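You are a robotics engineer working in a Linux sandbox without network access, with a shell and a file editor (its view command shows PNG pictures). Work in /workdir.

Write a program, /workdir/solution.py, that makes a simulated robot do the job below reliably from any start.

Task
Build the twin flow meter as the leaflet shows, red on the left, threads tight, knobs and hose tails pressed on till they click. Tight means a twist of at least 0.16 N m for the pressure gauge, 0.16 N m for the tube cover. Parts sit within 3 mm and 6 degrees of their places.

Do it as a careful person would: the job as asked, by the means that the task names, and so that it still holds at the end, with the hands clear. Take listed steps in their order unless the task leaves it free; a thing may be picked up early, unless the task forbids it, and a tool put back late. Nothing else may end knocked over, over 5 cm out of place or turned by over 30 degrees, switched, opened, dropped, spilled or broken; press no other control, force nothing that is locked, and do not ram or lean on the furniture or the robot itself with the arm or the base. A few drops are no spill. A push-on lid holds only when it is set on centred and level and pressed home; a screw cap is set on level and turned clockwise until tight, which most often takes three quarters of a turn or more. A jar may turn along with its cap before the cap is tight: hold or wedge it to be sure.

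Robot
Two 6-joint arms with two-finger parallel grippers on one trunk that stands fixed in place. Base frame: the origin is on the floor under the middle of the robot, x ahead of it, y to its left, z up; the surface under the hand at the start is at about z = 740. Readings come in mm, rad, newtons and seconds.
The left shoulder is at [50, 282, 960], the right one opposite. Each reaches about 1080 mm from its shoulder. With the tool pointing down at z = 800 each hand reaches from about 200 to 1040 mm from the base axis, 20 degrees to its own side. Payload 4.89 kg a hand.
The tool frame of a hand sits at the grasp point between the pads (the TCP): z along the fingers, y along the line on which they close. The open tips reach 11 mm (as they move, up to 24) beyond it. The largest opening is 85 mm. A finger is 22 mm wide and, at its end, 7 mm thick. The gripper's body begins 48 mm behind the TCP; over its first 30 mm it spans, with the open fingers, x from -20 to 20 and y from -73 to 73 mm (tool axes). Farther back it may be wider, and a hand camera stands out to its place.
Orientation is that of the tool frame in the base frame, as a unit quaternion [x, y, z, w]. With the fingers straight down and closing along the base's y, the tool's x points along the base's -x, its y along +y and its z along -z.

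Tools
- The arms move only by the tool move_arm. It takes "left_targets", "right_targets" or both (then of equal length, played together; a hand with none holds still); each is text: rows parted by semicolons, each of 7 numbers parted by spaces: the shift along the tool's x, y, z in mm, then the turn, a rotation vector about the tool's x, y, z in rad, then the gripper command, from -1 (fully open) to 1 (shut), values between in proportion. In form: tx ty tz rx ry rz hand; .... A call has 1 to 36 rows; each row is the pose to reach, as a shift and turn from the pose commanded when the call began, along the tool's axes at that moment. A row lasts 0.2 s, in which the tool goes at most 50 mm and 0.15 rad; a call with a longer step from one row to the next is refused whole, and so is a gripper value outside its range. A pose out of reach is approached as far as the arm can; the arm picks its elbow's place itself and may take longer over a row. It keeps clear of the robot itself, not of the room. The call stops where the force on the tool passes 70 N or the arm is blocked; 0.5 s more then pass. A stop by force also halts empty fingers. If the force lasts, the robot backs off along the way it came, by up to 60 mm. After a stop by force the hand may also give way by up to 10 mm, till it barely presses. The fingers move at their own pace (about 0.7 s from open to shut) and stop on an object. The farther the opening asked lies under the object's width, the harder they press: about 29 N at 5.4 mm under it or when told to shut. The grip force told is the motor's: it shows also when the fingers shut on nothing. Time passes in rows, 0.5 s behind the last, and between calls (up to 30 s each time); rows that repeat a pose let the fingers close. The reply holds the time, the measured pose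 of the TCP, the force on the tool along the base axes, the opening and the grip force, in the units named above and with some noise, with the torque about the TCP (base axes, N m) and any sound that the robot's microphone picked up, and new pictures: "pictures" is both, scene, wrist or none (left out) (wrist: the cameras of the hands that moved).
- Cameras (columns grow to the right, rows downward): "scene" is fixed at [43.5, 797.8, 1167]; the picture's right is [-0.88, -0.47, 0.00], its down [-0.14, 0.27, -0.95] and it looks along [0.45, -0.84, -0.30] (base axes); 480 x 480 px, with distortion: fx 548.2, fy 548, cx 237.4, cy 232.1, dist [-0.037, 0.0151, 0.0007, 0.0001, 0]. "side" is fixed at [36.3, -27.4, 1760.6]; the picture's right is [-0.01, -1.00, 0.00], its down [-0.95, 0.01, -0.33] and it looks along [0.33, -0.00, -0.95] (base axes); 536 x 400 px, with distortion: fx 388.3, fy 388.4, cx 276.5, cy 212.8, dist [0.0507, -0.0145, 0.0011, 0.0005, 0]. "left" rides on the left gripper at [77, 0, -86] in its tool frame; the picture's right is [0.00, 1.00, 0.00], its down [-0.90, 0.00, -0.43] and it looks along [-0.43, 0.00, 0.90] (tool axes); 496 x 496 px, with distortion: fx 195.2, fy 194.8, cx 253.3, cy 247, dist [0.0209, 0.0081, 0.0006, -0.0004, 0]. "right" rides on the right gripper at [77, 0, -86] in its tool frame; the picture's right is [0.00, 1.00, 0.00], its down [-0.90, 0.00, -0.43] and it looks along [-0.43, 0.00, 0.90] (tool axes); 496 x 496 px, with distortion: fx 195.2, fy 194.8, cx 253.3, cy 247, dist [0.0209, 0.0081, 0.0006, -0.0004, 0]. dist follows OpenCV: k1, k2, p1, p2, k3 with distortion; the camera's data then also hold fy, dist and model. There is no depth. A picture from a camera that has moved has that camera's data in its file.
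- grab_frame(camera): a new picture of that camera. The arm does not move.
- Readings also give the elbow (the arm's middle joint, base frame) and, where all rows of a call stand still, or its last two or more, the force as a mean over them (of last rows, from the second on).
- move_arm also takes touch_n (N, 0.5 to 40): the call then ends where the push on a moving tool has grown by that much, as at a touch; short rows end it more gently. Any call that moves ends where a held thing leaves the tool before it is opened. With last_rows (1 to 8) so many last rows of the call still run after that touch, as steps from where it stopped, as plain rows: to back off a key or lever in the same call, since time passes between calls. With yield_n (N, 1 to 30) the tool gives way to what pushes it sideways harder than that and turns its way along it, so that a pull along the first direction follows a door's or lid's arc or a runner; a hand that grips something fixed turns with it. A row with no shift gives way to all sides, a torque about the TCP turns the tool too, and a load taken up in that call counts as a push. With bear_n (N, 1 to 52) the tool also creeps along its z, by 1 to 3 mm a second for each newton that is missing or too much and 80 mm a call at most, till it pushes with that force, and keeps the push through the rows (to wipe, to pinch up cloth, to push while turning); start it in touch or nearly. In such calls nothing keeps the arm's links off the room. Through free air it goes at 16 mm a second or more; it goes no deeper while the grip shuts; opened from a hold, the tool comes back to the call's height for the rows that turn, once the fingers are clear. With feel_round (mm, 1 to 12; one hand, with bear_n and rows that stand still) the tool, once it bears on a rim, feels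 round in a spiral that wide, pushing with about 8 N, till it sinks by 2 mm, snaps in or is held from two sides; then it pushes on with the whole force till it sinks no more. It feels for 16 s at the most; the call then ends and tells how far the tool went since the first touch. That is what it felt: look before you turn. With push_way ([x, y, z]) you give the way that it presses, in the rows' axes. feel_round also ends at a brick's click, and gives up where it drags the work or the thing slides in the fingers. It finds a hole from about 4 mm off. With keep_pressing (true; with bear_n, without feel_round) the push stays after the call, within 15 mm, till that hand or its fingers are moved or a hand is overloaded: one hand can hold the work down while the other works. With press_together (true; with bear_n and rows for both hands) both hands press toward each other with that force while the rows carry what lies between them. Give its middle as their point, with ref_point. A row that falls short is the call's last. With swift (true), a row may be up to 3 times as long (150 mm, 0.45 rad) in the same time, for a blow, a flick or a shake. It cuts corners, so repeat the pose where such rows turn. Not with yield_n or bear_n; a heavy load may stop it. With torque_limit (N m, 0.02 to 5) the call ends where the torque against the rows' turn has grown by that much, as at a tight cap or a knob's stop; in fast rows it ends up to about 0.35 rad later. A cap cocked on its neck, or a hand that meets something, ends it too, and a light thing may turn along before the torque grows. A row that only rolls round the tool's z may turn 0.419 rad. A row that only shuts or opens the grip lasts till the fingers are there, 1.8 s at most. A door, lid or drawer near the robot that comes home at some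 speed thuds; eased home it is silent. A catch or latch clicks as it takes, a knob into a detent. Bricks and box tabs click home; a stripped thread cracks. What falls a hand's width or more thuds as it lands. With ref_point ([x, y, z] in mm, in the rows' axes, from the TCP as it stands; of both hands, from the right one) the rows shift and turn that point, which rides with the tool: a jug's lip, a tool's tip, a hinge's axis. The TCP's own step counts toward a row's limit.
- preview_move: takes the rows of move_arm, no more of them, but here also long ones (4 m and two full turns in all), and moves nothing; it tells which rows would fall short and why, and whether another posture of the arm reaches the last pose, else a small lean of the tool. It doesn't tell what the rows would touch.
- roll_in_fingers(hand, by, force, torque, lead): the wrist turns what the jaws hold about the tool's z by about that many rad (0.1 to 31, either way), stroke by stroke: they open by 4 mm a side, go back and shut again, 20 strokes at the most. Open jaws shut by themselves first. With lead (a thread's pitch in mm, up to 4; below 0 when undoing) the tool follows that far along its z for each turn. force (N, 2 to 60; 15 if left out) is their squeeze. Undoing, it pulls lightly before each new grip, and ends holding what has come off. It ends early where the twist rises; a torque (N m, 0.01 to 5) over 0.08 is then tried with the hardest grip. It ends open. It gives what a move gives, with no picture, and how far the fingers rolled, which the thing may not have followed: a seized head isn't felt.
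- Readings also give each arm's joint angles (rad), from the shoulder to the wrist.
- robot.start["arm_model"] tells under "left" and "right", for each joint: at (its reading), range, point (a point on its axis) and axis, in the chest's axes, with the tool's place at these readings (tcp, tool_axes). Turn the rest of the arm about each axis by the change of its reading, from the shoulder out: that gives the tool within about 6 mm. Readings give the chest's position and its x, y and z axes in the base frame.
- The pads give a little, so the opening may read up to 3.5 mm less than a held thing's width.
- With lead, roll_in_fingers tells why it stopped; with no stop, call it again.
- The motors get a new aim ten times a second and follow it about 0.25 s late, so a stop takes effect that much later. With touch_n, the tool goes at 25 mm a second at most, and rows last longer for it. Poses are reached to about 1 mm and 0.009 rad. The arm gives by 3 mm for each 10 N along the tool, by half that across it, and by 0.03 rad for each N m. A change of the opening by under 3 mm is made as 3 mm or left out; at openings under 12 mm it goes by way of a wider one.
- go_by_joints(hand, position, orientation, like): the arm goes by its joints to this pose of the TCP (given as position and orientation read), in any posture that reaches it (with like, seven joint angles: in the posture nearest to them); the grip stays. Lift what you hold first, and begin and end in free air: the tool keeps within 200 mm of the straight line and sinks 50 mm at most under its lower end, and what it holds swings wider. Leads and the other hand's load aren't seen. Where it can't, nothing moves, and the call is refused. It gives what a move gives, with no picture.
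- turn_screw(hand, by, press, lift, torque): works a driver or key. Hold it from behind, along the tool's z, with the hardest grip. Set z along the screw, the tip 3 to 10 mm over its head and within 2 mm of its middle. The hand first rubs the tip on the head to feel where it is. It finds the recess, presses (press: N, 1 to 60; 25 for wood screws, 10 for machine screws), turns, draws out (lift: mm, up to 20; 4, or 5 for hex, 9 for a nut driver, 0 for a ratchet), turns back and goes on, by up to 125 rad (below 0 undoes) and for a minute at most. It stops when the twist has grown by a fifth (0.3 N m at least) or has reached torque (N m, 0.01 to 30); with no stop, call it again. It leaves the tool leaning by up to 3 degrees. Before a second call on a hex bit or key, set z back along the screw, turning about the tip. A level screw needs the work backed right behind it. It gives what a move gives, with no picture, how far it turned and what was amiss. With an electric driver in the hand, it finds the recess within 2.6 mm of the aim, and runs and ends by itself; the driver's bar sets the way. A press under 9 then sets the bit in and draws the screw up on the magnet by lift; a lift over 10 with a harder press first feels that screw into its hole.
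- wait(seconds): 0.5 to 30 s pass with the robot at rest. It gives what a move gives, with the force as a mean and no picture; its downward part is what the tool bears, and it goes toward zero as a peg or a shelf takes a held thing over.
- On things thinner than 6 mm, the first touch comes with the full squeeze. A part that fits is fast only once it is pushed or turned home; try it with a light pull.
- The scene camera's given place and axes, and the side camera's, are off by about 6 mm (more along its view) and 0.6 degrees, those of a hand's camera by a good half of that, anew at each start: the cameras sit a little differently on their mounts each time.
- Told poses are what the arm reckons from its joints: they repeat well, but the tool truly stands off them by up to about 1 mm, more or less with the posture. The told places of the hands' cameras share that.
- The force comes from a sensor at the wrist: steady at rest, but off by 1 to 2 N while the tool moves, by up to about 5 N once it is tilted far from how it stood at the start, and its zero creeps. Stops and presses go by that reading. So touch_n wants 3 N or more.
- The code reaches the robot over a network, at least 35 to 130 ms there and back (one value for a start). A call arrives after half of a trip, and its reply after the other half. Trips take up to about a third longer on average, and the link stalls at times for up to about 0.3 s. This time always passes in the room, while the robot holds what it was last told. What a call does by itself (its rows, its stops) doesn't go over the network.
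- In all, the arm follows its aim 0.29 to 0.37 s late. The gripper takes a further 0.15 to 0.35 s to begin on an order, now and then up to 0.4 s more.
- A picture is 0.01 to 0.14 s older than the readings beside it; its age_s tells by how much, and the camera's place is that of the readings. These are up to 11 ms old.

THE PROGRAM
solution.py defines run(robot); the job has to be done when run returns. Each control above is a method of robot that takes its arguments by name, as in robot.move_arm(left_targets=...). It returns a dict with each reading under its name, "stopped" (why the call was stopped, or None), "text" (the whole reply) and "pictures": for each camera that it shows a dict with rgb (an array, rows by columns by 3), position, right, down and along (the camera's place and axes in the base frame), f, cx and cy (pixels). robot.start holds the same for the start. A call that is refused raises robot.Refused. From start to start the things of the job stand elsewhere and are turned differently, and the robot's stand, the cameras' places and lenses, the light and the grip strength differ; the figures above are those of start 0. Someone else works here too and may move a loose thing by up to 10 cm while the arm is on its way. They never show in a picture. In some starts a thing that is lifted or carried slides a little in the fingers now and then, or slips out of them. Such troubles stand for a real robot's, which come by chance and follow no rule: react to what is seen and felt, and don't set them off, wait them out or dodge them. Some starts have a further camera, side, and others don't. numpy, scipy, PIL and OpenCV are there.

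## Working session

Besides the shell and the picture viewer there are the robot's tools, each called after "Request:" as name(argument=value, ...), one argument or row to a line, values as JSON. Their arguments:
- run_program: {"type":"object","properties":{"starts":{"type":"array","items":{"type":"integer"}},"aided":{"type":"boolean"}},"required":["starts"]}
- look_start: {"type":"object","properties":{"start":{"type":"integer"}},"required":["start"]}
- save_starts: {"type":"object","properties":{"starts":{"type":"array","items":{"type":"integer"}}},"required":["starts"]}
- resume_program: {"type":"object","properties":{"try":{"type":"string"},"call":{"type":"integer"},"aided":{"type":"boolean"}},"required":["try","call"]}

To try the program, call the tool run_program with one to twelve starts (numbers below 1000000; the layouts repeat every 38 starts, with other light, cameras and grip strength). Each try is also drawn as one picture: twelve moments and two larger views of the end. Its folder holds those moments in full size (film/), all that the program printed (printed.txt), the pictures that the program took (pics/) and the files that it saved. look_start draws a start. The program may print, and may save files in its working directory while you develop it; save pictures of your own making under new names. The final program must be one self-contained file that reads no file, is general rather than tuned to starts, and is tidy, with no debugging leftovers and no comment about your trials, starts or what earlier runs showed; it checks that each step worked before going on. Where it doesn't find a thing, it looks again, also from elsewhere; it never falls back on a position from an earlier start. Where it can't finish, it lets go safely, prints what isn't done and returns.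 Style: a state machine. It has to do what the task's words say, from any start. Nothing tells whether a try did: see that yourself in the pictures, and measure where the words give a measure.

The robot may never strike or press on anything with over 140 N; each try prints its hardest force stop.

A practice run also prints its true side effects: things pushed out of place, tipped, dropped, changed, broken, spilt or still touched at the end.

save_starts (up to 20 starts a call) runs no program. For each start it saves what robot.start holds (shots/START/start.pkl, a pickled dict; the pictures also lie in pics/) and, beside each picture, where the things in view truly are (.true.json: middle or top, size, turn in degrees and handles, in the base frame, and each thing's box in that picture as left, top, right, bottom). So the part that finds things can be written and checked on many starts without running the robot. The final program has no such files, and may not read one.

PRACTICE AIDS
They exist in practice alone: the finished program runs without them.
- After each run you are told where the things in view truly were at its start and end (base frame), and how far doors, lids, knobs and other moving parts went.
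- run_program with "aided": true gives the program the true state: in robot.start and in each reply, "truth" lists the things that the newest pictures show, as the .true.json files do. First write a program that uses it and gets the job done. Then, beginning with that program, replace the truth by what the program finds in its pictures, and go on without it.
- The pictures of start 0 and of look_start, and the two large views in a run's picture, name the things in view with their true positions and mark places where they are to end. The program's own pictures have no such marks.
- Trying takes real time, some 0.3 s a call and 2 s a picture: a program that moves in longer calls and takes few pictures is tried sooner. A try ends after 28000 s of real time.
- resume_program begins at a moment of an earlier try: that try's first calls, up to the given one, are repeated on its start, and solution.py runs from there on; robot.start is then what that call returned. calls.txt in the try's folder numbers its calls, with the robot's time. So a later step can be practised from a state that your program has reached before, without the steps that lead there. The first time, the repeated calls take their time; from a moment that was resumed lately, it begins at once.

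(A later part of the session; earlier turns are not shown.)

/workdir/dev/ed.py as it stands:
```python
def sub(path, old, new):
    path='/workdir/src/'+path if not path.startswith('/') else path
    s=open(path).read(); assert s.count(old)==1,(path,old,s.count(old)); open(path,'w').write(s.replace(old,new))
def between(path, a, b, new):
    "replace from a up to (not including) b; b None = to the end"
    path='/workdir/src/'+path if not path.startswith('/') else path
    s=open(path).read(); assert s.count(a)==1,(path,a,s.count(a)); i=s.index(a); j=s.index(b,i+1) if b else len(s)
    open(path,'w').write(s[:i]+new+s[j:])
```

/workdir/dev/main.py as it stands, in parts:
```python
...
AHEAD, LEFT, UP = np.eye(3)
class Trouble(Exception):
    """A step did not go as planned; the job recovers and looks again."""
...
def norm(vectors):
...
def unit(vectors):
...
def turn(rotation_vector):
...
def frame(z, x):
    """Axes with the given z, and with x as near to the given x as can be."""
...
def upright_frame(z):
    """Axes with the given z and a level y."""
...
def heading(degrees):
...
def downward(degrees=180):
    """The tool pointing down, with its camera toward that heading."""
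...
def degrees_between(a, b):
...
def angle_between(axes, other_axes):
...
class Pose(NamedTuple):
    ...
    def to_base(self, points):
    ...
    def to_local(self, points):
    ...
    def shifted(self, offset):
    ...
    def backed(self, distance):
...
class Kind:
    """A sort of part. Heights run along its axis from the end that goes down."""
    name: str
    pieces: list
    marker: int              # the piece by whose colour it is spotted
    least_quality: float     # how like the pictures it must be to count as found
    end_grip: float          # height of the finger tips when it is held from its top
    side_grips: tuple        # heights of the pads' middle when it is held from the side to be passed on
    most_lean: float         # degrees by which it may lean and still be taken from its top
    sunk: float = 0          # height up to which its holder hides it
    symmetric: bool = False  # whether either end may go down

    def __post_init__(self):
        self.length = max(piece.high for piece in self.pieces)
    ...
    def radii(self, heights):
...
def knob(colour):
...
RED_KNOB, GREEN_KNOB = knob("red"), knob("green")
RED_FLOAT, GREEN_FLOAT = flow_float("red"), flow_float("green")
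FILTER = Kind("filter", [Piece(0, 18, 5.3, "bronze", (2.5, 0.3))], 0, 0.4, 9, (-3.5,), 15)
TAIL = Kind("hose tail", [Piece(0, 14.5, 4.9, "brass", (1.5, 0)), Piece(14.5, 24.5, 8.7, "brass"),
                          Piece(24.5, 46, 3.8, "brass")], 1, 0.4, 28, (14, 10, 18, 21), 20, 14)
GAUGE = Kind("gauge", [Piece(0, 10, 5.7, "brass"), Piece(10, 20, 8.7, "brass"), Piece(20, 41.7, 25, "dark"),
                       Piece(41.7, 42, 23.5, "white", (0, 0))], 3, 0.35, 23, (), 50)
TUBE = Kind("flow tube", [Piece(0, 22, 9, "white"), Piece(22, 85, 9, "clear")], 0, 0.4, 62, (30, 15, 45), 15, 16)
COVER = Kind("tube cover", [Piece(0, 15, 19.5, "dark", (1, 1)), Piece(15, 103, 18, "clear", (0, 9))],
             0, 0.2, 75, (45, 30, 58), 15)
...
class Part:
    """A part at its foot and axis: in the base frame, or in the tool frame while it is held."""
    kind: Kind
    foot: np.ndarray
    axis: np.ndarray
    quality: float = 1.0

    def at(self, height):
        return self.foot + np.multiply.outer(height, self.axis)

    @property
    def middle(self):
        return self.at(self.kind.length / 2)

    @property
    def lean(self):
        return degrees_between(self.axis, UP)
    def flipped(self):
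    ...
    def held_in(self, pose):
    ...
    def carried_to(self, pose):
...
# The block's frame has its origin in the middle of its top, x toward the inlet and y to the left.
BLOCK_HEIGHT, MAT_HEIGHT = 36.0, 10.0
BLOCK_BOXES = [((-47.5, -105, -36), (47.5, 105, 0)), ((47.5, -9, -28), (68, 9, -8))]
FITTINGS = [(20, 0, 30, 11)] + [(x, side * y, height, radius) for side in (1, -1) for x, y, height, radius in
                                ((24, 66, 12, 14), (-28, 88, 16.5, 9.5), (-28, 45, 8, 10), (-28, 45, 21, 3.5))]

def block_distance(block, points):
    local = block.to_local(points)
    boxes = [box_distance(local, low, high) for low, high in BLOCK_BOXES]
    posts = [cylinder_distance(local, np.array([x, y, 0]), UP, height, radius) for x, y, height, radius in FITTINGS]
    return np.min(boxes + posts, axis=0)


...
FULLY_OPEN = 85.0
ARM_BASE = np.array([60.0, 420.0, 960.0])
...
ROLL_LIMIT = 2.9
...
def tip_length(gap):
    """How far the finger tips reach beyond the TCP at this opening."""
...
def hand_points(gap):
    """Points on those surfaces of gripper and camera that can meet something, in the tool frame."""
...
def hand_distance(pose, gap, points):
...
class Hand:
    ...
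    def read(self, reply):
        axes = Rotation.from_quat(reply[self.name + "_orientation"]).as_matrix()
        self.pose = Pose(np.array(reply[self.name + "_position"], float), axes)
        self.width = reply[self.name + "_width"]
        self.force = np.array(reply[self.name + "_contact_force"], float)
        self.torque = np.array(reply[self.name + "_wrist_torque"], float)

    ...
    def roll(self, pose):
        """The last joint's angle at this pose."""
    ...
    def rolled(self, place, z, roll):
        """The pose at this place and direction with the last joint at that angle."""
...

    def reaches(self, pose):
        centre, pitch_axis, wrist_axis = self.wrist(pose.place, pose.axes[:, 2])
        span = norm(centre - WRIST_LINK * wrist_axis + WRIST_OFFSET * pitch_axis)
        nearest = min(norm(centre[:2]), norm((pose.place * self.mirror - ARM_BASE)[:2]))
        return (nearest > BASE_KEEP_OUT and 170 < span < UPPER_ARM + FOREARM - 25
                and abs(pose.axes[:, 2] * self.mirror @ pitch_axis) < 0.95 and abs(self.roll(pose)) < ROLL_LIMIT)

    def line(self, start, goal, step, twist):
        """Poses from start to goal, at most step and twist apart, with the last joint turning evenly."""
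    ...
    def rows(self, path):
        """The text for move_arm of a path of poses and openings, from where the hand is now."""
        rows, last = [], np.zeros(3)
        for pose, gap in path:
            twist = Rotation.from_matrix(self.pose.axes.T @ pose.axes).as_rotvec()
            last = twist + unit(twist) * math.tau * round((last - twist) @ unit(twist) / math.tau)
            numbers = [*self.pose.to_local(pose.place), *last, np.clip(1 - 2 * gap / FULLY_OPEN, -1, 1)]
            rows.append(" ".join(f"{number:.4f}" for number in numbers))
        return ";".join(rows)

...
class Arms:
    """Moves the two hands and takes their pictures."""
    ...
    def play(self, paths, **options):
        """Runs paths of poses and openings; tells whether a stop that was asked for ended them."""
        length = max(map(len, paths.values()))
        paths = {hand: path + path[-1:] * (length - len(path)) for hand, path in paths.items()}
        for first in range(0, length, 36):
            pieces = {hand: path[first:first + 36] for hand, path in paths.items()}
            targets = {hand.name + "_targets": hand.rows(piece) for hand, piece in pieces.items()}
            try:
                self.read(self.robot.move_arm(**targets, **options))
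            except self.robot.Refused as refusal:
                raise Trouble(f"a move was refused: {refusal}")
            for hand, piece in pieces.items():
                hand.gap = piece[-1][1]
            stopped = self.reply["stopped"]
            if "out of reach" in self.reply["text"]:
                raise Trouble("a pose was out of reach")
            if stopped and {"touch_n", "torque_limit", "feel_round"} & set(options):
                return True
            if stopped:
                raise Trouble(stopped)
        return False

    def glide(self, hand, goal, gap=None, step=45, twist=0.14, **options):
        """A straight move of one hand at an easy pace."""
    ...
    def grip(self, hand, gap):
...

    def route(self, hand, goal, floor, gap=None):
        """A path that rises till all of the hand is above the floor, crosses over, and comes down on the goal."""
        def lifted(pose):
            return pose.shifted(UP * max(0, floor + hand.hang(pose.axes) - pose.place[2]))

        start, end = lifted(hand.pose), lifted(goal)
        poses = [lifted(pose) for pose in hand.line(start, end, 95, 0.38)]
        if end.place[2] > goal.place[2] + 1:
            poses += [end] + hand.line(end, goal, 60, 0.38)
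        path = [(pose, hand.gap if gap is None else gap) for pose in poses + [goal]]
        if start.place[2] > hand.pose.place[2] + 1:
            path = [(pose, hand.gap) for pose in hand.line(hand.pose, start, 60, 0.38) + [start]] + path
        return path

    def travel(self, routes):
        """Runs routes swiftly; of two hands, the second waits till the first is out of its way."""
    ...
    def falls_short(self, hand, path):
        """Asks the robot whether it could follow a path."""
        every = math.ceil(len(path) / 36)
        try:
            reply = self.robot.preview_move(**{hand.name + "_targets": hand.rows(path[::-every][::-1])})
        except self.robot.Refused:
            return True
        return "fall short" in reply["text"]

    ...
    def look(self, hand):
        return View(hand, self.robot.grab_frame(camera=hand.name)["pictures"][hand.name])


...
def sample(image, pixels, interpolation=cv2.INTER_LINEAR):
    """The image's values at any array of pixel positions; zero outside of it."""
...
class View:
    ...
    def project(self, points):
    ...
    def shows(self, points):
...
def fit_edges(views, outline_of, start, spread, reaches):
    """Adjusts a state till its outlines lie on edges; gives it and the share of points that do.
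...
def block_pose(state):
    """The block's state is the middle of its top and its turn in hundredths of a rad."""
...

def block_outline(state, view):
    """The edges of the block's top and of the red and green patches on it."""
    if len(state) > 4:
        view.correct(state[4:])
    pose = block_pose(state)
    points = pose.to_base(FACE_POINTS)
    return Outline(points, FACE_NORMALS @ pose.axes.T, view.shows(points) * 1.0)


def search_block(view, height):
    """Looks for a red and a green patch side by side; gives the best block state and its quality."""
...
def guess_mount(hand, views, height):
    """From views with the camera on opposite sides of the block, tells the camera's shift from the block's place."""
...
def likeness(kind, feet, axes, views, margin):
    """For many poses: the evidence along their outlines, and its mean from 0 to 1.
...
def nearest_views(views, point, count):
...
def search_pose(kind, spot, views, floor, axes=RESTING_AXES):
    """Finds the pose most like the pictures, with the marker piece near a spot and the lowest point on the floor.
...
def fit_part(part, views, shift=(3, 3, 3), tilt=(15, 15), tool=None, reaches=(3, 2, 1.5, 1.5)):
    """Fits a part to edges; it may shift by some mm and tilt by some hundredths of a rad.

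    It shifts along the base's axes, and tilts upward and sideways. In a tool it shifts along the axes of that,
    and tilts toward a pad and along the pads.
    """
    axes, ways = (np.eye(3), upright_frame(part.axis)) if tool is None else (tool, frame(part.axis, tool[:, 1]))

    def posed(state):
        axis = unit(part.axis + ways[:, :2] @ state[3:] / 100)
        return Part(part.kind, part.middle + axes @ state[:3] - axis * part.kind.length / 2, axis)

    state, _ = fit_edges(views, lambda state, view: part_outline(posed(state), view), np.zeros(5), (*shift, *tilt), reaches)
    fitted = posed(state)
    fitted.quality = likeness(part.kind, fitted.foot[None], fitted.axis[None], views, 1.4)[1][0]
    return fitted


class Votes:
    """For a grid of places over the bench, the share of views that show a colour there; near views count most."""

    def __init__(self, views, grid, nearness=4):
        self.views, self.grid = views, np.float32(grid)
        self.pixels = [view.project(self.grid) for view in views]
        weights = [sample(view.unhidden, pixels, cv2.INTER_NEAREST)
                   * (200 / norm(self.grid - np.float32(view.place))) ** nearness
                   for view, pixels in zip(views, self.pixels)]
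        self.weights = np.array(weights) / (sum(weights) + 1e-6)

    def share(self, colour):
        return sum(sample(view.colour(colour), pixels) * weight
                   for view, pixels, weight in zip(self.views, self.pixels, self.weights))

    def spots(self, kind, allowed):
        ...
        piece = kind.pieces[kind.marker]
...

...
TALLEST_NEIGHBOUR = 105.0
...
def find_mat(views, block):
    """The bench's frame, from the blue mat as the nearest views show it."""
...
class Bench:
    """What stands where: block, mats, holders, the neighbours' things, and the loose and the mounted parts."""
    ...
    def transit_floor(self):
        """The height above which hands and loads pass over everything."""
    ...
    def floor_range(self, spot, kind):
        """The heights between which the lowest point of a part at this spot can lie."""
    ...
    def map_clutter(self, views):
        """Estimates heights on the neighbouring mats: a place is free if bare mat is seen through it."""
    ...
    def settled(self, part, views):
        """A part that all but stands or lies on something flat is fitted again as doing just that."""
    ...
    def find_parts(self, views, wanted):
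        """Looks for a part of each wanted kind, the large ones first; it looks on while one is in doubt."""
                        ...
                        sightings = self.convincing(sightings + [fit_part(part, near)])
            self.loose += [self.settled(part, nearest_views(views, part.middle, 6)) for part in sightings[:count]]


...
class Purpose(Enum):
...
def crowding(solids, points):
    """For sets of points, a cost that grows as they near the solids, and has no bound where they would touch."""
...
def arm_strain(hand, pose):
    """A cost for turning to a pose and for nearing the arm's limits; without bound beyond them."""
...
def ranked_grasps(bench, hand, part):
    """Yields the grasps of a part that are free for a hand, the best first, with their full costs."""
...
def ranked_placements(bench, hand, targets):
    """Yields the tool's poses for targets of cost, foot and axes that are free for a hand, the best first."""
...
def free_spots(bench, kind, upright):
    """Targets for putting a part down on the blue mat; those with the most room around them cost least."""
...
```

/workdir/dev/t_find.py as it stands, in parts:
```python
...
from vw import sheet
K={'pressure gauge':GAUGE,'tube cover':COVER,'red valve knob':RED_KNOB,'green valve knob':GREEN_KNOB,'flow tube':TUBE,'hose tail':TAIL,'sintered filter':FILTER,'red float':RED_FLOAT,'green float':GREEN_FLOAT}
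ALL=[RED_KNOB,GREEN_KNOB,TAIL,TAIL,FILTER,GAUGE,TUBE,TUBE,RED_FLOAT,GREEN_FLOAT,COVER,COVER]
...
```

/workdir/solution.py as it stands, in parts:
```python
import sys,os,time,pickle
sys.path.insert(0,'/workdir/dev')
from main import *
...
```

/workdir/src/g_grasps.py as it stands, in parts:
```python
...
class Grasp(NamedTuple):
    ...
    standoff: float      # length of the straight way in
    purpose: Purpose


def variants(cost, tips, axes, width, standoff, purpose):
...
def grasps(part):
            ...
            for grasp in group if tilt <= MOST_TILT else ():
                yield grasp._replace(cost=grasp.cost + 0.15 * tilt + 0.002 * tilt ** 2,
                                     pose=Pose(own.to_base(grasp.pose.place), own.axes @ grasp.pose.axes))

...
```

View /tmp/a.png

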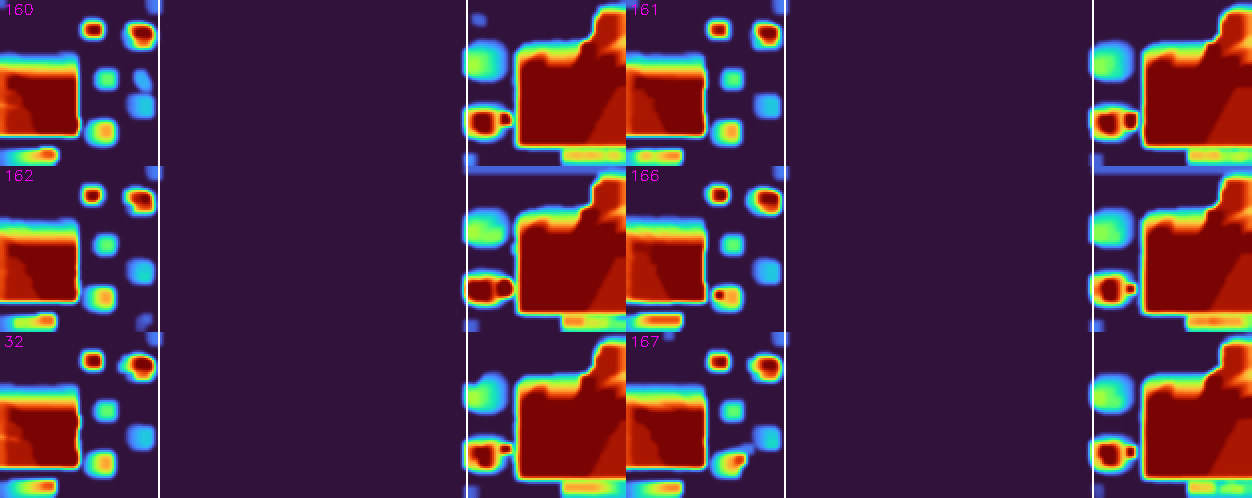

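```bash
cd /workdir; python3 - <<'EOF'
import sys; sys.path.insert(0,'/workdir/dev')
from ed import *
sub('b_kit.py','''    quality: float = 1.0

''','''    quality: float = 1.0
    seen_in: tuple = ()      # the views that show it where it is

''')
sub('b_kit.py','''def block_distance(''','''class Fastening(Enum):
    PRESS = auto()
    SCREW = auto()
    STAND = auto()
    DROP = auto()


class Step(NamedTuple):
    """Where a part goes on the block. The heights are those of its foot above the block's top."""
    kind: Kind
    x: float
    y: float
    approach: float      # where it is brought to, clear of everything
    rim: float           # where it rests if it misses its way in
    entered: float       # where a light push brings it, or where it is let go to drop in
    home: float
    fastening: Fastening

    def __str__(self):
        return {1: "left ", 0: "", -1: "right "}[np.sign(self.y)] + self.kind.name

    def part(self, height):
        return Part(self.kind, np.array([self.x, self.y, height], float), UP)


STEPS = [
    Step(RED_KNOB, -28, 45, 31, 21, 13, 8, Fastening.PRESS),
    Step(GREEN_KNOB, -28, -45, 31, 21, 13, 8, Fastening.PRESS),
    Step(TAIL, -28, 88, 27, 16.5, 7, 2, Fastening.PRESS),
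    Step(TAIL, -28, -88, 27, 16.5, 7, 2, Fastening.PRESS),
    Step(FILTER, 20, 0, 40, 30, 22.5, 0, Fastening.DROP),
    Step(GAUGE, 20, 0, 40, 30, 24, 20, Fastening.SCREW),
    Step(TUBE, 24, 66, 22, 12, 0, 0, Fastening.STAND),
    Step(TUBE, 24, -66, 22, 12, 0, 0, Fastening.STAND),
    Step(RED_FLOAT, 24, 66, 95, 85, 77.5, 22, Fastening.DROP),
    Step(GREEN_FLOAT, 24, -66, 95, 85, 77.5, 22, Fastening.DROP),
    Step(COVER, 24, 66, 97, 12, 4.5, 0.5, Fastening.SCREW),
    Step(COVER, 24, -66, 97, 12, 4.5, 0.5, Fastening.SCREW),
]


def block_distance(''')
sub('b_kit.py','''BLOCK_HEIGHT, MAT_HEIGHT = 36.0, 10.0
''','''BLOCK_HEIGHT, MAT_HEIGHT = 36.0, 10.0
FLAT_SPOT = (-29.0, 0.0)
''')
sub('d_views.py','''def block_outline(''','''def block_state(pose):
    return np.array([*pose.place, 100 * math.atan2(pose.axes[1, 0], pose.axes[0, 0])])


def block_outline(''')
sub('e_parts.py','''class Votes:''','''def quality_of(part, views):
    return likeness(part.kind, part.foot[None], part.axis[None], views, 1.4)[1][0]


def bore_sign(knob, views):
    """Above zero if the knob's foot shows the dark bore, below zero if it shows a plain face."""
    ring = 7.5 * np.array([heading(degrees) for degrees in range(0, 360, 30)]) @ upright_frame(knob.axis).T
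    middle = knob.foot + np.vstack([0.25 * ring, np.zeros(3)])
    total = 0
    for view in views:
        facing = unit(knob.foot - view.place) @ knob.axis
        if facing > 0.25 and view.shows(knob.foot):
            inner, outer = (sample(view.image, view.project(points)).max(1) for points in (middle, knob.foot + ring))
            total += (0.8 - np.mean(inner) / np.median(outer)) * (facing * 200 / norm(knob.foot - view.place)) ** 2
    return total


def right_way_up(part, views):
    """Tells the foot from the top where the outline hardly does: a knob by its bore, a filter by its chamfer."""
    if part.kind in (RED_KNOB, GREEN_KNOB):
        return max((part, part.flipped()), key=lambda sense: bore_sign(sense, views))
    return part


def fit_load(hand, view):
    """Where the load sits in the fingers; it may have slid out a little or turned between the pads."""
    load, pads = hand.load, UP * (tip_length(hand.width) - 6)
    slips = np.array(list(itertools.product((0, 3, 6, 9), np.arange(-0.42, 0.43, 0.07))))
    turns = turn(slips[:, 1:] * LEFT)
    feet = hand.pose.to_base(pads + turns @ (load.foot - pads) + slips[:, :1] * UP)
    axes = turns @ load.axis @ hand.pose.axes.T
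    best = np.argmax(likeness(load.kind, feet, axes, [view], 2)[1] - abs(slips) @ (0.025, 0.5))
    guess = Part(load.kind, feet[best], axes[best])
    return fit_part(guess, [view], (1.5, 1, 0.5), (0.5, 2), hand.pose.axes).held_in(hand.pose)


class Votes:''')
sub('e_parts.py','fitted.quality = likeness(part.kind, fitted.foot[None], fitted.axis[None], views, 1.4)[1][0]','fitted.quality = quality_of(fitted, views)')
sub('f_bench.py','''            self.loose += [self.settled(part, nearest_views(views, part.middle, 6)) for part in sightings[:count]]
''','''            self.loose += [self.refined(part, nearest_views(views, part.middle, 6), views)
                           for part in sightings[:count]]

    def refined(self, part, views, seen_in):
        part = right_way_up(self.settled(part, views), views)
        part.seen_in = seen_in
        return part

    def look_closer(self, part, fresh):
        """Puts a better fit in place of a loose part, from fresh views of one hand and its earlier ones."""
        kind = part.kind
        views = fresh + nearest_views([view for view in part.seen_in if view.hand is fresh[0].hand], part.middle, 3)
        rival = search_pose(kind, part.at(kind.marker_height), views, self.floor_range(part.middle, kind))
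        own, rival = (self.refined(fit_part(guess, views), views, part.seen_in) for guess in (part, rival))
        best = rival if rival.quality > own.quality + 0.06 else own
        if quality_of(best, fresh) < 0.8 * kind.least_quality:
            raise Trouble(f"the {kind.name} is not where it was")
        self.loose[self.loose.index(part)] = best
        return best
''')
sub('c_arms.py','''    def route(self''','''    def twist(self, hand, angle, lead=0, **options):
        """Turns the tool clockwise about its own axis, going forward by the lead for each rad."""
        angles = np.linspace(0, angle, math.ceil(abs(angle) / 0.41) + 1)[1:]
        poses = [Pose(hand.pose.backed(-lead * angle).place, hand.pose.axes @ turn(UP * angle)) for angle in angles]
        return self.play({hand: [(pose, hand.gap) for pose in poses]}, **options)

    def route(self''')
sub('c_arms.py','''    def reaches(self''','''    def turn_left(self):
        """How far the last joint can still turn clockwise."""
        return self.roll(self.pose) * self.side + ROLL_LIMIT

    def reaches(self''')
sub('c_arms.py','def turn_left','def turn_in_store')
EOF
cat > src/h_job.py <<'EOF'
# --------------------------------------------------------------------------
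# The job
# --------------------------------------------------------------------------

TABLE_HEIGHT = 740.0
OVERVIEWS = [(430, 0, 1050), (560, 0, 1050), (430, 150, 1000), (430, -150, 1000)]
SURVEYS = [((45, 195), (180, 60, -60, -180)), ((15, 105, 180), (130, 20, -90, -200)), ((70, 160), (220, 110, 0, -140))]
MOST_TROUBLES = 10       # for one step
TOUCH = 4.0
PRESSES = (26.0, 36.0)
TIGHT = 0.25             # N m
THREAD_LEAD = 0.21       # mm for each rad


class State(Enum):
    FIND_BLOCK = auto()
    SURVEY = auto()
    CALIBRATE = auto()
    MAP = auto()
    CHOOSE = auto()
    INSPECT = auto()
    PICK = auto()
    HAND_OVER = auto()
    SET_DOWN = auto()
    SEAT = auto()
    PRESS = auto()
    SCREW = auto()
    RELEASE = auto()
    CHECK = auto()
    REGRASP = auto()
    RECOVER = auto()
    GIVE_UP = auto()
    FINISH = auto()
    DONE = auto()


AFTER_PICK = {Purpose.SEAT: State.SEAT, Purpose.PASS_ON: State.HAND_OVER, Purpose.MOVE: State.SET_DOWN}
AFTER_SEAT = {Fastening.PRESS: State.PRESS, Fastening.SCREW: State.SCREW,
              Fastening.STAND: State.RELEASE, Fastening.DROP: State.RELEASE}


@dataclass
class Progress:
    """How the present step stands."""
    troubles: int = 0
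    misses: int = 0          # of the seat, with the present grasp
    shunned: tuple = ()      # hands and orientations that failed
    entered: bool = False
    fastened: bool = False
    clicks: int = 0


class Job:
    """The state machine. Each state is the method of its name, which gives the next state or raises Trouble."""

    def __init__(self, robot):
        self.arms = Arms(robot)
        self.steps = list(STEPS)
        self.progress = Progress()
        self.bench = self.middle = self.hand = self.part = self.grasp = None
        self.views, self.surveys = [], 0

    @property
    def step(self):
        return self.steps[0]

    def run(self):
        state = State.FIND_BLOCK
        while state is not State.DONE:
            try:
                state = getattr(self, state.name.lower())()
            except Trouble as trouble:
                print(f"{state.name.lower()}: {trouble}")
                self.progress.troubles += 1
                if state in (State.GIVE_UP, State.FINISH):
                    state = State.FINISH if state is State.GIVE_UP else State.DONE
                else:
                    state = State.RECOVER if self.progress.troubles <= MOST_TROUBLES else State.GIVE_UP
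        print("Not done: " + ", ".join(map(str, self.steps)) if self.steps else "The flow meter is built.")

    # ---- getting about

    def floor(self):
        return self.bench.transit_floor() if self.bench else TABLE_HEIGHT + MAT_HEIGHT + TALLEST_NEIGHBOUR + 20

    def send(self, goals, gap=None):
        self.arms.travel({hand: self.arms.route(hand, goal, self.floor(), gap) for hand, goal in goals.items()})

    def look_with_both(self, place):
        hands = sorted(self.arms.hands, key=lambda hand: hand.pose.place[1] * hand.side)
        self.send({hand: Pose(place + 150 * hand.side * LEFT, downward()) for hand in hands}, FULLY_OPEN)
        return [self.arms.look(hand) for hand in hands]

    def parks(self, idle, place):
        """Where an idle hand may wait while the other one works at a place: out to the side, or far ahead."""
        aside = np.array([self.middle[0] + 130, 600 * idle.side, 1000])
        ahead = np.array([min(self.middle[0] + 290, 620), 246 * idle.side, 1074])
        near_base = norm((place * idle.mirror - ARM_BASE)[:2]) < 340
        return [aside] * (not near_base) + [ahead] * bool(near_base or norm((place - ahead)[:2]) > 280)

    def make_way(self, hand, place):
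        idle = self.arms.other(hand)
        parks = self.parks(idle, place)
        if all(norm(park - idle.pose.place) > 20 for park in parks):
            if all(norm(park - parks[0]) > 0 for park in self.parks(idle, hand.pose.place)):
                between = np.array([self.middle[0], 60 * hand.side, max(hand.pose.place[2], self.floor() + 40)])
                self.send({hand: hand.rolled(between, hand.pose.axes[:, 2], hand.roll(hand.pose))})
            self.send({idle: Pose(parks[0], downward())})

    def bring(self, goal, gap=None):
        """Brings the working hand to a pose: straight if that is close by, else over the top of everything."""
        hand = self.hand
        if norm(goal.place - hand.pose.place) < 15 and angle_between(goal.axes, hand.pose.axes) < 0.3:
            self.arms.glide(hand, goal, gap)
        else:
            self.make_way(hand, goal.place)
            self.send({hand: goal}, gap)

    def reachable(self, hand, *poses):
        """Whether the robot says that the hand can get to the first pose and on to the others."""
        path = self.arms.route(hand, poses[0], self.floor()) + [(pose, hand.gap) for pose in poses[1:]]
        return not self.arms.falls_short(hand, path)

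    def rise(self, hand, distance=25):
        self.arms.glide(hand, hand.pose.shifted(UP * distance), step=12)

    # ---- getting to know the bench

    def find_block(self):
        height = self.bench.block.place[2] if self.bench else TABLE_HEIGHT + MAT_HEIGHT + BLOCK_HEIGHT
        for place in OVERVIEWS:
            self.views = self.look_with_both(np.array(place, float))
            fit = max((search_block(view, height) for view in self.views), key=lambda fit: fit.quality)
            if fit.quality > 0.55:
                if self.bench:
                    self.bench.block = block_pose(np.array([*fit.state[:2], height, fit.state[3]]))
                else:
                    self.middle = np.array([*fit.state[:2], height])
                return State.SURVEY
        raise Trouble("the block is not to be seen")

    def survey(self):
        xs, ys = SURVEYS[self.surveys % len(SURVEYS)]
        self.surveys += 1
        for row, x in enumerate(xs):
            for y in ys[::(-1) ** row]:
                place = self.middle + (x, y, 160)
                if all(hand.reaches(Pose(place + 150 * hand.side * LEFT, downward())) for hand in self.arms.hands):
                    self.views += self.look_with_both(place)
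        return State.MAP if self.bench else State.CALIBRATE

    def calibrate(self):
        """Each hand looks at the block from two sides and touches its top, which fixes its camera's place."""
        states = []
        for hand in self.arms.hands:
            self.hand, pair = hand, []
            for degrees in (180 - 150 * hand.side, 180):
                self.bring(Pose(self.middle + (-10, 0, 105), downward(degrees)))
                pair.append(self.arms.look(hand))
            self.views += pair
            views = [view for view in self.views if view.hand is hand]
            fit = calibrate(hand, views, guess_mount(hand, pair, self.middle[2]), 10)
            if fit.quality < 0.7:
                raise Trouble("the views of the block disagree")
            above = Pose(block_pose(fit.state).to_base((*FLAT_SPOT, tip_length(0) + 18)), downward())
            self.arms.glide(hand, above, gap=0, step=20)
            if not self.arms.glide(hand, above.shifted(-UP * 34), step=4, touch_n=TOUCH):
                raise Trouble("the block's top was not felt")
            fit.state[2] = hand.pose.place[2] - tip_length(0)
            states.append(calibrate(hand, views, fit.state, 0.01).state)
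        if norm(states[0] - states[1]) > 4.5:
            raise Trouble("the hands disagree on the block's place")
        block = block_pose(np.mean(states, axis=0))
        self.bench = Bench(block, find_mat(self.views, block))
        self.middle = self.bench.mat.to_base((-40, 0, BLOCK_HEIGHT))
        return State.MAP

    def map(self):
        self.bench.find_parts(self.views, [step.kind for step in self.steps])
        self.bench.map_clutter(self.views)
        return State.CHOOSE

    def locate_block(self, view):
        """Brings the block's pose up to date from a close view."""
        start = block_state(self.bench.block)
        fit = fit_edges([view], block_outline, start, (3, 3, 0.01, 2), (5, 3, 2, 1.5))
        if fit.quality < 0.5:
            raise Trouble("the block is not where it was")
        self.bench.block = block_pose(fit.state)

    # ---- fetching a part

    def free_grasps(self, hand, part):
        for grasp in itertools.islice(ranked_grasps(self.bench, hand, part), 400):
            if not any(hand is other and angle_between(grasp.pose.axes, axes) < 0.2
                       for other, axes in self.progress.shunned):
                yield grasp

    def shun(self, hand, grasp):
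        self.progress.shunned += ((hand, grasp.pose.axes),)

    def plan(self, hand, part):
        """The best grasp that the arm can get to, if there is one."""
        for grasp in itertools.islice(self.free_grasps(hand, part), 15):
            self.make_way(hand, grasp.pose.place)
            if self.reachable(hand, grasp.pose.backed(grasp.standoff), grasp.pose):
                return grasp
            self.shun(hand, grasp)
        return None

    def choose(self):
        """Settles on the part, the hand and the grasp for the next step."""
        if not self.steps:
            return State.FINISH
        offers = []
        for part, hand in itertools.product(self.bench.loose, self.arms.hands):
            if part.kind is self.step.kind and (grasp := next(self.free_grasps(hand, part), None)):
                across = max(-part.middle[1] * hand.side, 0)
                offers.append((grasp.cost + 0.03 * across + 2 * (hand is not self.hand), part, hand))
        for _, part, hand in sorted(offers, key=lambda offer: offer[0]):
            if grasp := self.plan(hand, part):
                self.part, self.hand, self.grasp = part, hand, grasp
                return State.INSPECT
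        self.progress.shunned = ()
        raise Trouble(f"found no {self.step.kind.name} that can be taken")

    def inspect(self):
        """Looks at the part from both sides and from just above the grasp."""
        hand, grasp, fresh = self.hand, self.grasp, []
        axes = frame(-UP, grasp.pose.axes[:, 0])
        above = np.array([*self.part.middle[:2], self.floor() + 25])
        solids = self.bench.solids(above)
        lookouts = [Pose(above + axes @ offset, axes) for offset in
                    ((-25, 70, 0), (-25, -70, 0), (-80, 0, 0), (30, 40, 0), (30, -40, 0), (-30, 0, 0))]
        for pose in lookouts:
            if (len(fresh) < 2 and arm_strain(hand, pose) < math.inf
                    and crowding(solids, pose.to_base(hand_points(round(grasp.gap)))) < 3 and self.reachable(hand, pose)):
                self.send({hand: pose}, grasp.gap)
                fresh.append(self.arms.look(hand))
        if fresh and quality_of(fit_part(self.part, fresh), fresh) < 0.7 * self.part.kind.least_quality:
            raise Trouble(f"the {self.part.kind.name} is not where it was")
        self.send({hand: grasp.pose.backed(grasp.standoff)}, grasp.gap)
        self.part = self.bench.look_closer(self.part, fresh + [self.arms.look(hand)])
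        self.grasp = self.plan(hand, self.part)
        return State.PICK if self.grasp else State.CHOOSE

    def close_on(self, part, width):
        """Shuts the fingers, and makes sure that they hold something of that width."""
        hand = self.hand
        self.arms.grip(hand, 0)
        if not -4 < hand.width - width < 3:
            self.arms.grip(hand, width + 10)
            raise Trouble(f"the fingers did not shut on the {part.kind.name}")
        load = part.held_in(hand.pose)
        if abs(load.axis[1]) < 0.7:
            axis = unit(load.axis * [1, 0, 1])
            load = Part(part.kind, load.middle * [1, 0, 1] - axis * part.kind.length / 2, axis)
        hand.load = load
        self.progress.misses = 0

    def holds(self, hand):
        return hand.load is not None and hand.width > 3

    def pick(self):
        hand, grasp = self.hand, self.grasp
        self.bring(grasp.pose.backed(grasp.standoff), grasp.gap)
        self.shun(hand, grasp)
        self.arms.glide(hand, grasp.pose, step=5, touch_n=TOUCH)
        if norm(hand.pose.place - grasp.pose.place) > 2.5:
            raise Trouble("the fingers met something on the way in")
        self.close_on(self.part, grasp.width)
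        self.bench.loose.remove(self.part)
        self.rise(hand, 30)
        if not self.holds(hand):
            raise Trouble(f"the {self.part.kind.name} slipped away")
        self.progress.shunned = ()
        return AFTER_PICK[grasp.purpose]

    def hand_over(self):
        """Holds the part out with its top toward the other hand, which takes it from that end."""
        giver, taker = self.hand, self.arms.other(self.hand)
        down, toward = unit(-giver.side * LEFT - UP), unit(-giver.side * LEFT + UP)
        meeting = np.array([np.clip(self.middle[0] + 60, 420, 500), 0, self.floor() + 60])

        def offering():
            return Pose(meeting, frame(toward, down) @ frame(giver.load.axis, UP).T)

        if giver.load.kind.symmetric and giver.load.at(9)[0] * giver.load.axis[0] < 0:
            giver.load = giver.load.flipped()
        self.send({giver: offering()})
        giver.load = fit_load(giver, self.arms.look(giver))
        self.arms.glide(giver, offering())
        part, kind = giver.load.carried_to(giver.pose), giver.load.kind
        for tips in np.arange(kind.end_grip, kind.length - 5, 0.5):
            width = 2 * kind.radii(np.arange(tips, kind.length)).max()
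            pose = Pose(part.at(tips + tip_length(width)), frame(-part.axis, -AHEAD))
            points = np.vstack([pose.to_base(hand_points(round(gap))) for gap in (width, width + 10)])
            if hand_distance(giver.pose, giver.width, points).min() > 2:
                break
        else:
            return State.SET_DOWN
        self.send({taker: pose.backed(90)}, width + 10)
        self.arms.glide(taker, pose.backed(kind.length - tips + 6), step=25)
        if self.arms.glide(taker, pose, step=4, touch_n=TOUCH):
            if norm(taker.pose.place - pose.place) > 3.5:
                raise Trouble("the hands met on the way in")
            self.arms.glide(taker, taker.pose.backed(1))
        self.hand = taker
        self.close_on(part, width)
        self.arms.grip(giver, giver.width + 12)
        giver.load = None
        self.arms.glide(giver, giver.pose.backed(70), step=20)
        return State.SEAT

    def hover(self, targets, clearance):
        """Brings the load to some way above the best target that the arm can get to."""
        hand = self.hand
        for pose in itertools.islice(ranked_placements(self.bench, hand, targets), 15):
            self.make_way(hand, pose.place)
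            if self.reachable(hand, pose.shifted(UP * clearance), pose):
                self.bring(pose.shifted(UP * clearance))
                if not self.holds(hand):
                    raise Trouble(f"the {hand.load.kind.name} slipped away")
                return pose
        raise Trouble(f"found no way to put the {hand.load.kind.name} down")

    def set_down(self):
        """Puts the load on a free spot of the mat, from where it can be taken in a better way."""
        hand = self.hand
        upright = degrees_between(hand.load.axis, -UP) < 35
        pose = self.hover(free_spots(self.bench, hand.load.kind, upright), 15)
        self.arms.glide(hand, pose.shifted(-UP * 5), step=3, touch_n=TOUCH)
        self.bench.loose.append(hand.load.carried_to(hand.pose))
        self.let_go(hand)
        return State.CHOOSE

    def let_go(self, hand):
        self.arms.grip(hand, hand.width + 12)
        hand.load = None
        self.rise(hand, 35)

    # ---- mounting a part

    def hover_over(self, x, y, lowest, height):
        foot = self.bench.block.to_base((x, y, lowest))
        self.hover([(0, foot, frame(UP, heading(degrees))) for degrees in range(0, 360, 15)], height - lowest)

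    def foot_height(self):
        return self.bench.block.to_local(self.hand.pose.to_base(self.hand.load.foot))[2]

    def move_foot(self, point, **options):
        """Stands the load upright with its foot at a point of the block's frame."""
        hand = self.hand
        axes = turn(np.cross(hand.pose.axes @ hand.load.axis, UP)) @ hand.pose.axes
        return self.arms.glide(hand, Pose(self.bench.block.to_base(point) - axes @ hand.load.foot, axes), **options)

    def sight(self):
        """One picture tells where both the block and the load are; gives how far the load was off."""
        view, expected = self.arms.look(self.hand), self.hand.load
        self.locate_block(view)
        self.hand.load = fit_load(self.hand, view)
        return norm(self.hand.load.foot - expected.foot)

    def sound(self):
        """Stands the load on the block's top for a moment, which tells how far it sticks out."""
        hand = self.hand
        self.hover_over(*FLAT_SPOT, 0, 15)
        if not self.move_foot((*FLAT_SPOT, -12), step=3, touch_n=TOUCH):
            raise Trouble("the block's top was not felt")
        hand.load.foot = hand.load.foot - self.foot_height() * hand.pose.axes[2]

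    def seat(self):
        """Lowers the load into its seat, feeling round for the way in if it lands on the rim."""
        hand, step, progress = self.hand, self.step, self.progress
        if progress.misses:
            self.sound()
        self.hover_over(step.x, step.y, step.entered, step.approach)
        if self.sight() > 3 and not progress.misses:
            progress.misses += 1
            return State.SEAT
        progress.misses += 1
        progress.clicks = self.arms.clicks
        if step.approach > step.rim + 20:
            self.move_foot((step.x, step.y, step.approach - 5))
            self.move_foot((step.x, step.y, step.rim + 10), step=5, touch_n=TOUCH)
            self.sight()
        aim = np.array([step.x, step.y, 0]) + 1.3 * (progress.misses > 2) * heading(140 * progress.misses)
        self.move_foot(aim + UP * (step.rim + 5))
        dropped = step.fastening is Fastening.DROP
        self.move_foot(aim + UP * (step.entered - 3 * (not dropped)), step=2.5, touch_n=TOUCH)
        halfway = (step.rim + step.entered) / 2
        if halfway < self.foot_height() < step.rim + 3 and not dropped:
            self.arms.play({hand: [(hand.pose, 0)] * 2}, bear_n=8, feel_round=4, push_way=list(-hand.pose.axes[2]))
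        if self.foot_height() > halfway or not self.holds(hand):
            raise Trouble(f"the {step} did not go in")
        progress.entered = True
        if step.fastening is Fastening.SCREW and degrees_between(hand.pose.axes[:, 2], -UP) > 3:
            return State.RELEASE
        progress.fastened = step.fastening in (Fastening.STAND, Fastening.DROP)
        return AFTER_SEAT[step.fastening]

    def press(self):
        for force in PRESSES:
            if self.arms.clicks == self.progress.clicks:
                self.arms.glide(self.hand, self.hand.pose.shifted(-UP * 28), step=2, touch_n=force)
        self.progress.fastened = True
        return State.RELEASE

    def over_seat(self, height, roll):
        """The pose that holds the step's part from its top when its foot is at that height."""
        kind = self.step.kind
        width = 2 * kind.radii(np.arange(kind.end_grip, kind.length)).max()
        place = self.bench.block.to_base((self.step.x, self.step.y, height + kind.end_grip + tip_length(width)))
        return self.hand.rolled(place, -UP, roll * self.hand.side), width

    def screw(self):
        """Turns the part in stroke by stroke, and then in small steps till it is tight."""
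        hand, step, turned = self.hand, self.step, 0
        while turned < 40:
            height = max(step.entered - THREAD_LEAD * turned, step.home)
            pose, width = self.over_seat(height, ROLL_LIMIT - 0.05)
            if hand.gap == 0:
                self.arms.grip(hand, width + 9)
                self.arms.travel({hand: [(between, hand.gap) for between in hand.line(hand.pose, pose, 50, 0.42)]})
            rest = hand.torque[2]
            self.close_on(step.part(height).carried_to(self.bench.block), width)
            store = hand.turn_in_store()
            if self.arms.twist(hand, store, THREAD_LEAD, torque_limit=0.1):
                while hand.torque[2] - rest < TIGHT and hand.turn_in_store() > 0:
                    self.arms.twist(hand, 0.05 if hand.torque[2] - rest > 0.15 else 0.1)
            turned += store - hand.turn_in_store()
            if hand.torque[2] - rest >= TIGHT:
                self.progress.fastened = True
                return State.RELEASE
        raise Trouble(f"the {step} does not get tight")

    def release(self):
        self.let_go(self.hand)
        return State.CHECK

    def check(self):
        """Looks whether the part is in its seat, and how high it stands there."""
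        hand, step, progress = self.hand, self.step, self.progress
        seat = self.bench.block.to_base((step.x, step.y, max(step.entered + step.kind.length, 62) + 40))
        pose = hand.rolled(seat, -UP, np.clip(hand.roll(hand.pose), -2.3, 2.3))
        self.arms.travel({hand: [(between, FULLY_OPEN) for between in hand.line(hand.pose, pose, 50, 0.38) + [pose]]})
        view = self.arms.look(hand)
        self.locate_block(view)
        heights = np.arange(step.home - 3, step.entered + 4, 0.5)
        feet = self.bench.block.to_base([(step.x, step.y, height) for height in heights])
        qualities = likeness(step.kind, feet, np.resize(UP, feet.shape), [view], 1.2)[1]
        self.checked = heights[qualities.argmax()], qualities.max()
        if not progress.fastened:
            return State.REGRASP
        self.bench.mounted.append(step.part(step.home))
        self.steps.pop(0)
        self.progress = Progress()
        return State.CHOOSE

    def regrasp(self):
        """Takes a part that stands in its seat anew, straight from above."""
        hand, step = self.hand, self.step
        pose, width = self.over_seat(step.entered, ROLL_LIMIT - 0.05 if step.fastening is Fastening.SCREW else 0)
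        self.bring(pose.backed(step.kind.length - step.kind.end_grip + 12), width + 12)
        if self.arms.glide(hand, pose, step=5, touch_n=TOUCH):
            raise Trouble("the fingers met something on the way in")
        if step.fastening is Fastening.PRESS:
            self.close_on(step.part(step.entered).carried_to(self.bench.block), width)
        return AFTER_SEAT[step.fastening]

    # ---- trouble, and the end

    def recover(self):
        """Gets both hands clear, and goes on from what they hold and from what is known of the part."""
        progress = self.progress
        for hand in self.arms.hands:
            if hand.gap == 0 and (progress.entered or not self.holds(hand)):
                self.arms.grip(hand, hand.width + 12)
                hand.load = None
        for hand in self.arms.hands:
            if not hand.load and hand.pose.place[2] < self.floor() + 100:
                self.arms.glide(hand, hand.pose.backed(45), step=15)
        if self.bench is None:
            return State.FIND_BLOCK
        if progress.entered:
            return State.CHECK
        for hand in self.arms.hands:
            if hand.load:
                self.hand = hand
                by_its_top = degrees_between(hand.load.axis, -UP) < 55 and hand.load.kind is self.step.kind
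                return State.SEAT if by_its_top and progress.misses < 5 else State.SET_DOWN
        return State.FIND_BLOCK

    def give_up(self):
        for hand in self.arms.hands:
            if self.holds(hand):
                self.hand = hand
                if self.progress.entered:
                    self.let_go(hand)
                else:
                    self.set_down()
        return State.FINISH

    def finish(self):
        """Takes both hands away."""
        for hand in self.arms.hands if self.middle is not None else ():
            self.send({hand: Pose(np.array([self.middle[0] + 130, 450 * hand.side, 1020]), downward())})
        return State.DONE


def run(robot):
    Job(robot).run()
EOF
cat > dev/trace.py <<'EOF'


# ---- development tracer (not part of the final file)
import pickle as _pickle, time as _time, traceback as _tb
_NAMES={'pressure gauge':GAUGE,'tube cover':COVER,'red valve knob':RED_KNOB,'green valve knob':GREEN_KNOB,'flow tube':TUBE,'hose tail':TAIL,'sintered filter':FILTER,'red float':RED_FLOAT,'green float':GREEN_FLOAT}
def _r(v,n=1): return np.round(np.asarray(v,float),n).tolist()
class _Spy:
    def __init__(s,robot):
        s.robot=robot; s.start=robot.start; s.Refused=robot.Refused; s.log=open('log.txt','w',buffering=1); s.tape=open('tape.pkl','wb'); s.n=0; s.t=0; s.truth=[]; s.shots=0
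        s.keep('start',{},robot.start)
    def say(s,*a): print(*a,file=s.log)
    def keep(s,name,kw,r):
        r=dict(r); r['pictures']={k:dict(p,rgb=cv2.imencode('.png',p['rgb'][:376])[1]) for k,p in (r.get('pictures') or {}).items() if name!='start'}
        _pickle.dump((name,kw,r),s.tape); s.tape.flush()
    def __getattr__(s,name):
        def call(**kw):
            s.n+=1
            try: r=getattr(s.robot,name)(**kw)
            except s.Refused as e: s.say('    REFUSED',name,e); s.keep(name,kw,{'refused':str(e)}); raise
            s.keep(name,kw,r); s.t=r.get('time_s',s.t)
            if name=='grab_frame': s.truth=r.get('truth',[]); s.shots+=1
            if name=='preview_move' and 'fall short' in r['text']: s.say('    #%d preview:'%s.n,r['text'][r['text'].index('fall short')-15:][:200].replace('\n',' '))
            if name=='move_arm':
                o={k:v for k,v in kw.items() if 'targets' not in k and k not in('swift','push_way')}
                notes=[l[:110] for l in r['text'].splitlines() if l.startswith(('heard','stopped')) or 'went since' in l or 'out of reach' in l]
                notes=[l.replace('the force on the tool changed by as much as was asked','touch').split('; the comm')[0] for l in notes]
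                for h in ('left','right'):
                    if h+'_targets' in kw:
                        s.say('    #%d %.1f %s%d %s w%.1f F%s Tz%.2f'%(s.n,s.t,h[0],kw[h+'_targets'].count(';')+1,_r(r[h+'_position']),r[h+'_width'],_r(r[h+'_contact_force'],0),r[h+'_wrist_torque'][2]),o or '',*notes)
            return r
        return call
    def err(s,p):
        T=[t for t in s.truth if _NAMES.get(t['name']) is p.kind]
        if not T: return 'no truth'
        t=min(T,key=lambda t:norm(p.middle-t['centre'])); return 'err%s lean %.0f/%s'%(_r(p.middle-t['centre']),p.lean,t['tilt'])
def _wrap(obj,name,after):
    f=getattr(obj,name)
    def g(*a,**k):
        r=f(*a,**k); after(r,*a); return r
    setattr(obj,name,g)
def run(robot):
    global fit_load
    spy=_Spy(robot); job=Job(spy); spy.job=job; say=spy.say; depth=[0]
    def traced(state,f):
        def g():
            if depth[0]: return f()
            say('%s %s #%d t%.0f pic%d %s'%(state.name,job.step if job.steps else '',spy.n,spy.t,spy.shots,job.hand.name if job.hand else '')); depth[0]=1
            try: return f()
            except Trouble as e: say('  TROUBLE',e); raise
            except Exception: say(_tb.format_exc()); raise
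            finally: depth[0]=0
        return g
    def grasp(g): return g and '%s c%.0f tilt%.0f w%.0f+%.0f'%(g.purpose.name,g.cost,degrees_between(g.pose.axes[:,2],-UP),g.width,g.gap-g.width)
    _wrap(job,'map',lambda r:say('  block',_r(block_state(job.bench.block)),'found',[(p.kind.name,_r(p.middle-job.middle,0),round(p.lean),round(float(p.quality),2)) for p in job.bench.loose]))
    _wrap(job,'choose',lambda r:job.steps and say('  chose',job.hand.name,grasp(job.grasp),_r(job.part.middle-job.middle,0)))
    _wrap(job,'inspect',lambda r:say('  seen q%.2f'%job.part.quality,spy.err(job.part),grasp(job.grasp)))
    _wrap(job,'check',lambda r:say('  checked',_r(getattr(job,'checked',0),2),[(_r(np.array(t['centre'])-job.bench.block.place),t['tilt']) for t in spy.truth if job.bench.mounted and _NAMES.get(t['name']) is job.bench.mounted[-1].kind and norm((np.array(t['centre'])-job.bench.block.to_base(job.bench.mounted[-1].foot))[:2])<20]))
    _wrap(job,'locate_block',lambda r,v:say('  block',_r(block_state(job.bench.block)),'q%.2f'%fit_edges([v],block_outline,block_state(job.bench.block),(.01,)*4,(1.5,)).quality))
    old=fit_load
    def fit_load(hand,view):
        p=old(hand,view); say('  load q%.2f'%p.quality,'moved',_r(p.foot-hand.load.foot),'prior',spy.err(hand.load.carried_to(hand.pose)),'fit',spy.err(p.carried_to(hand.pose))); return p
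    for st in State:
        if st is not State.DONE: setattr(job,st.name.lower(),traced(st,getattr(job,st.name.lower())))
    if 'SETUP' in globals(): SETUP(job)
    job.run(); say('END t%.0f'%spy.t,'left to do',len(job.steps))
EOF
cat > dev/try.sh <<'EOF'
#!/bin/bash
# solution.py = program + tracer (+ optional extra file)
cd /workdir && bash dev/build.sh && cat dev/main.py dev/trace.py $1 > solution.py && python3 -c "import solution" && wc -l dev/main.py
EOF
bash dev/try.sh
```

```text
1827 dev/main.py
```

```bash
cd /workdir; python3 - <<'EOF'
import sys; sys.path.insert(0,'/workdir/dev')
from ed import *
sub('g_grasps.py','''    purpose: Purpose
''','''    purpose: Purpose
    part: Part = None
''')
sub('g_grasps.py','''0.002 * tilt ** 2,
''','''0.002 * tilt ** 2, part=sense,
''')
sub('h_job.py','self.close_on(self.part, grasp.width)','self.close_on(grasp.part, grasp.width)')
sub('h_job.py','''        if giver.load.kind.symmetric and giver.load.at(9)[0] * giver.load.axis[0] < 0:
            giver.load = giver.load.flipped()
''','')
sub('h_job.py','''        self.arms.glide(giver, giver.pose.backed(70), step=20)
''','''        self.grasp = self.grasp._replace(purpose=Purpose.SEAT)
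        self.arms.glide(giver, giver.pose.backed(70), step=20)
''')
sub('h_job.py','''        upright = degrees_between(hand.load.axis, -UP) < 35
        pose = self.hover(free_spots(self.bench, hand.load.kind, upright), 15)''','''        pose = self.hover(free_spots(self.bench, hand.load.kind, upright=self.grasp.purpose is Purpose.SEAT), 15)''')
sub('h_job.py','''                by_its_top = degrees_between(hand.load.axis, -UP) < 55 and hand.load.kind is self.step.kind
                return State.SEAT if by_its_top and progress.misses < 5 else State.SET_DOWN''','''                return State.SEAT if self.grasp.purpose is Purpose.SEAT and progress.misses < 5 else State.SET_DOWN''')
sub('h_job.py','hand.turn_in_store() > 0:','hand.turn_in_store() > 0.1:')
sub('h_job.py','''            states.append(calibrate''','''            self.rise(hand)
            states.append(calibrate''')
EOF
bash dev/try.sh
```

```text
1826 dev/main.py
```

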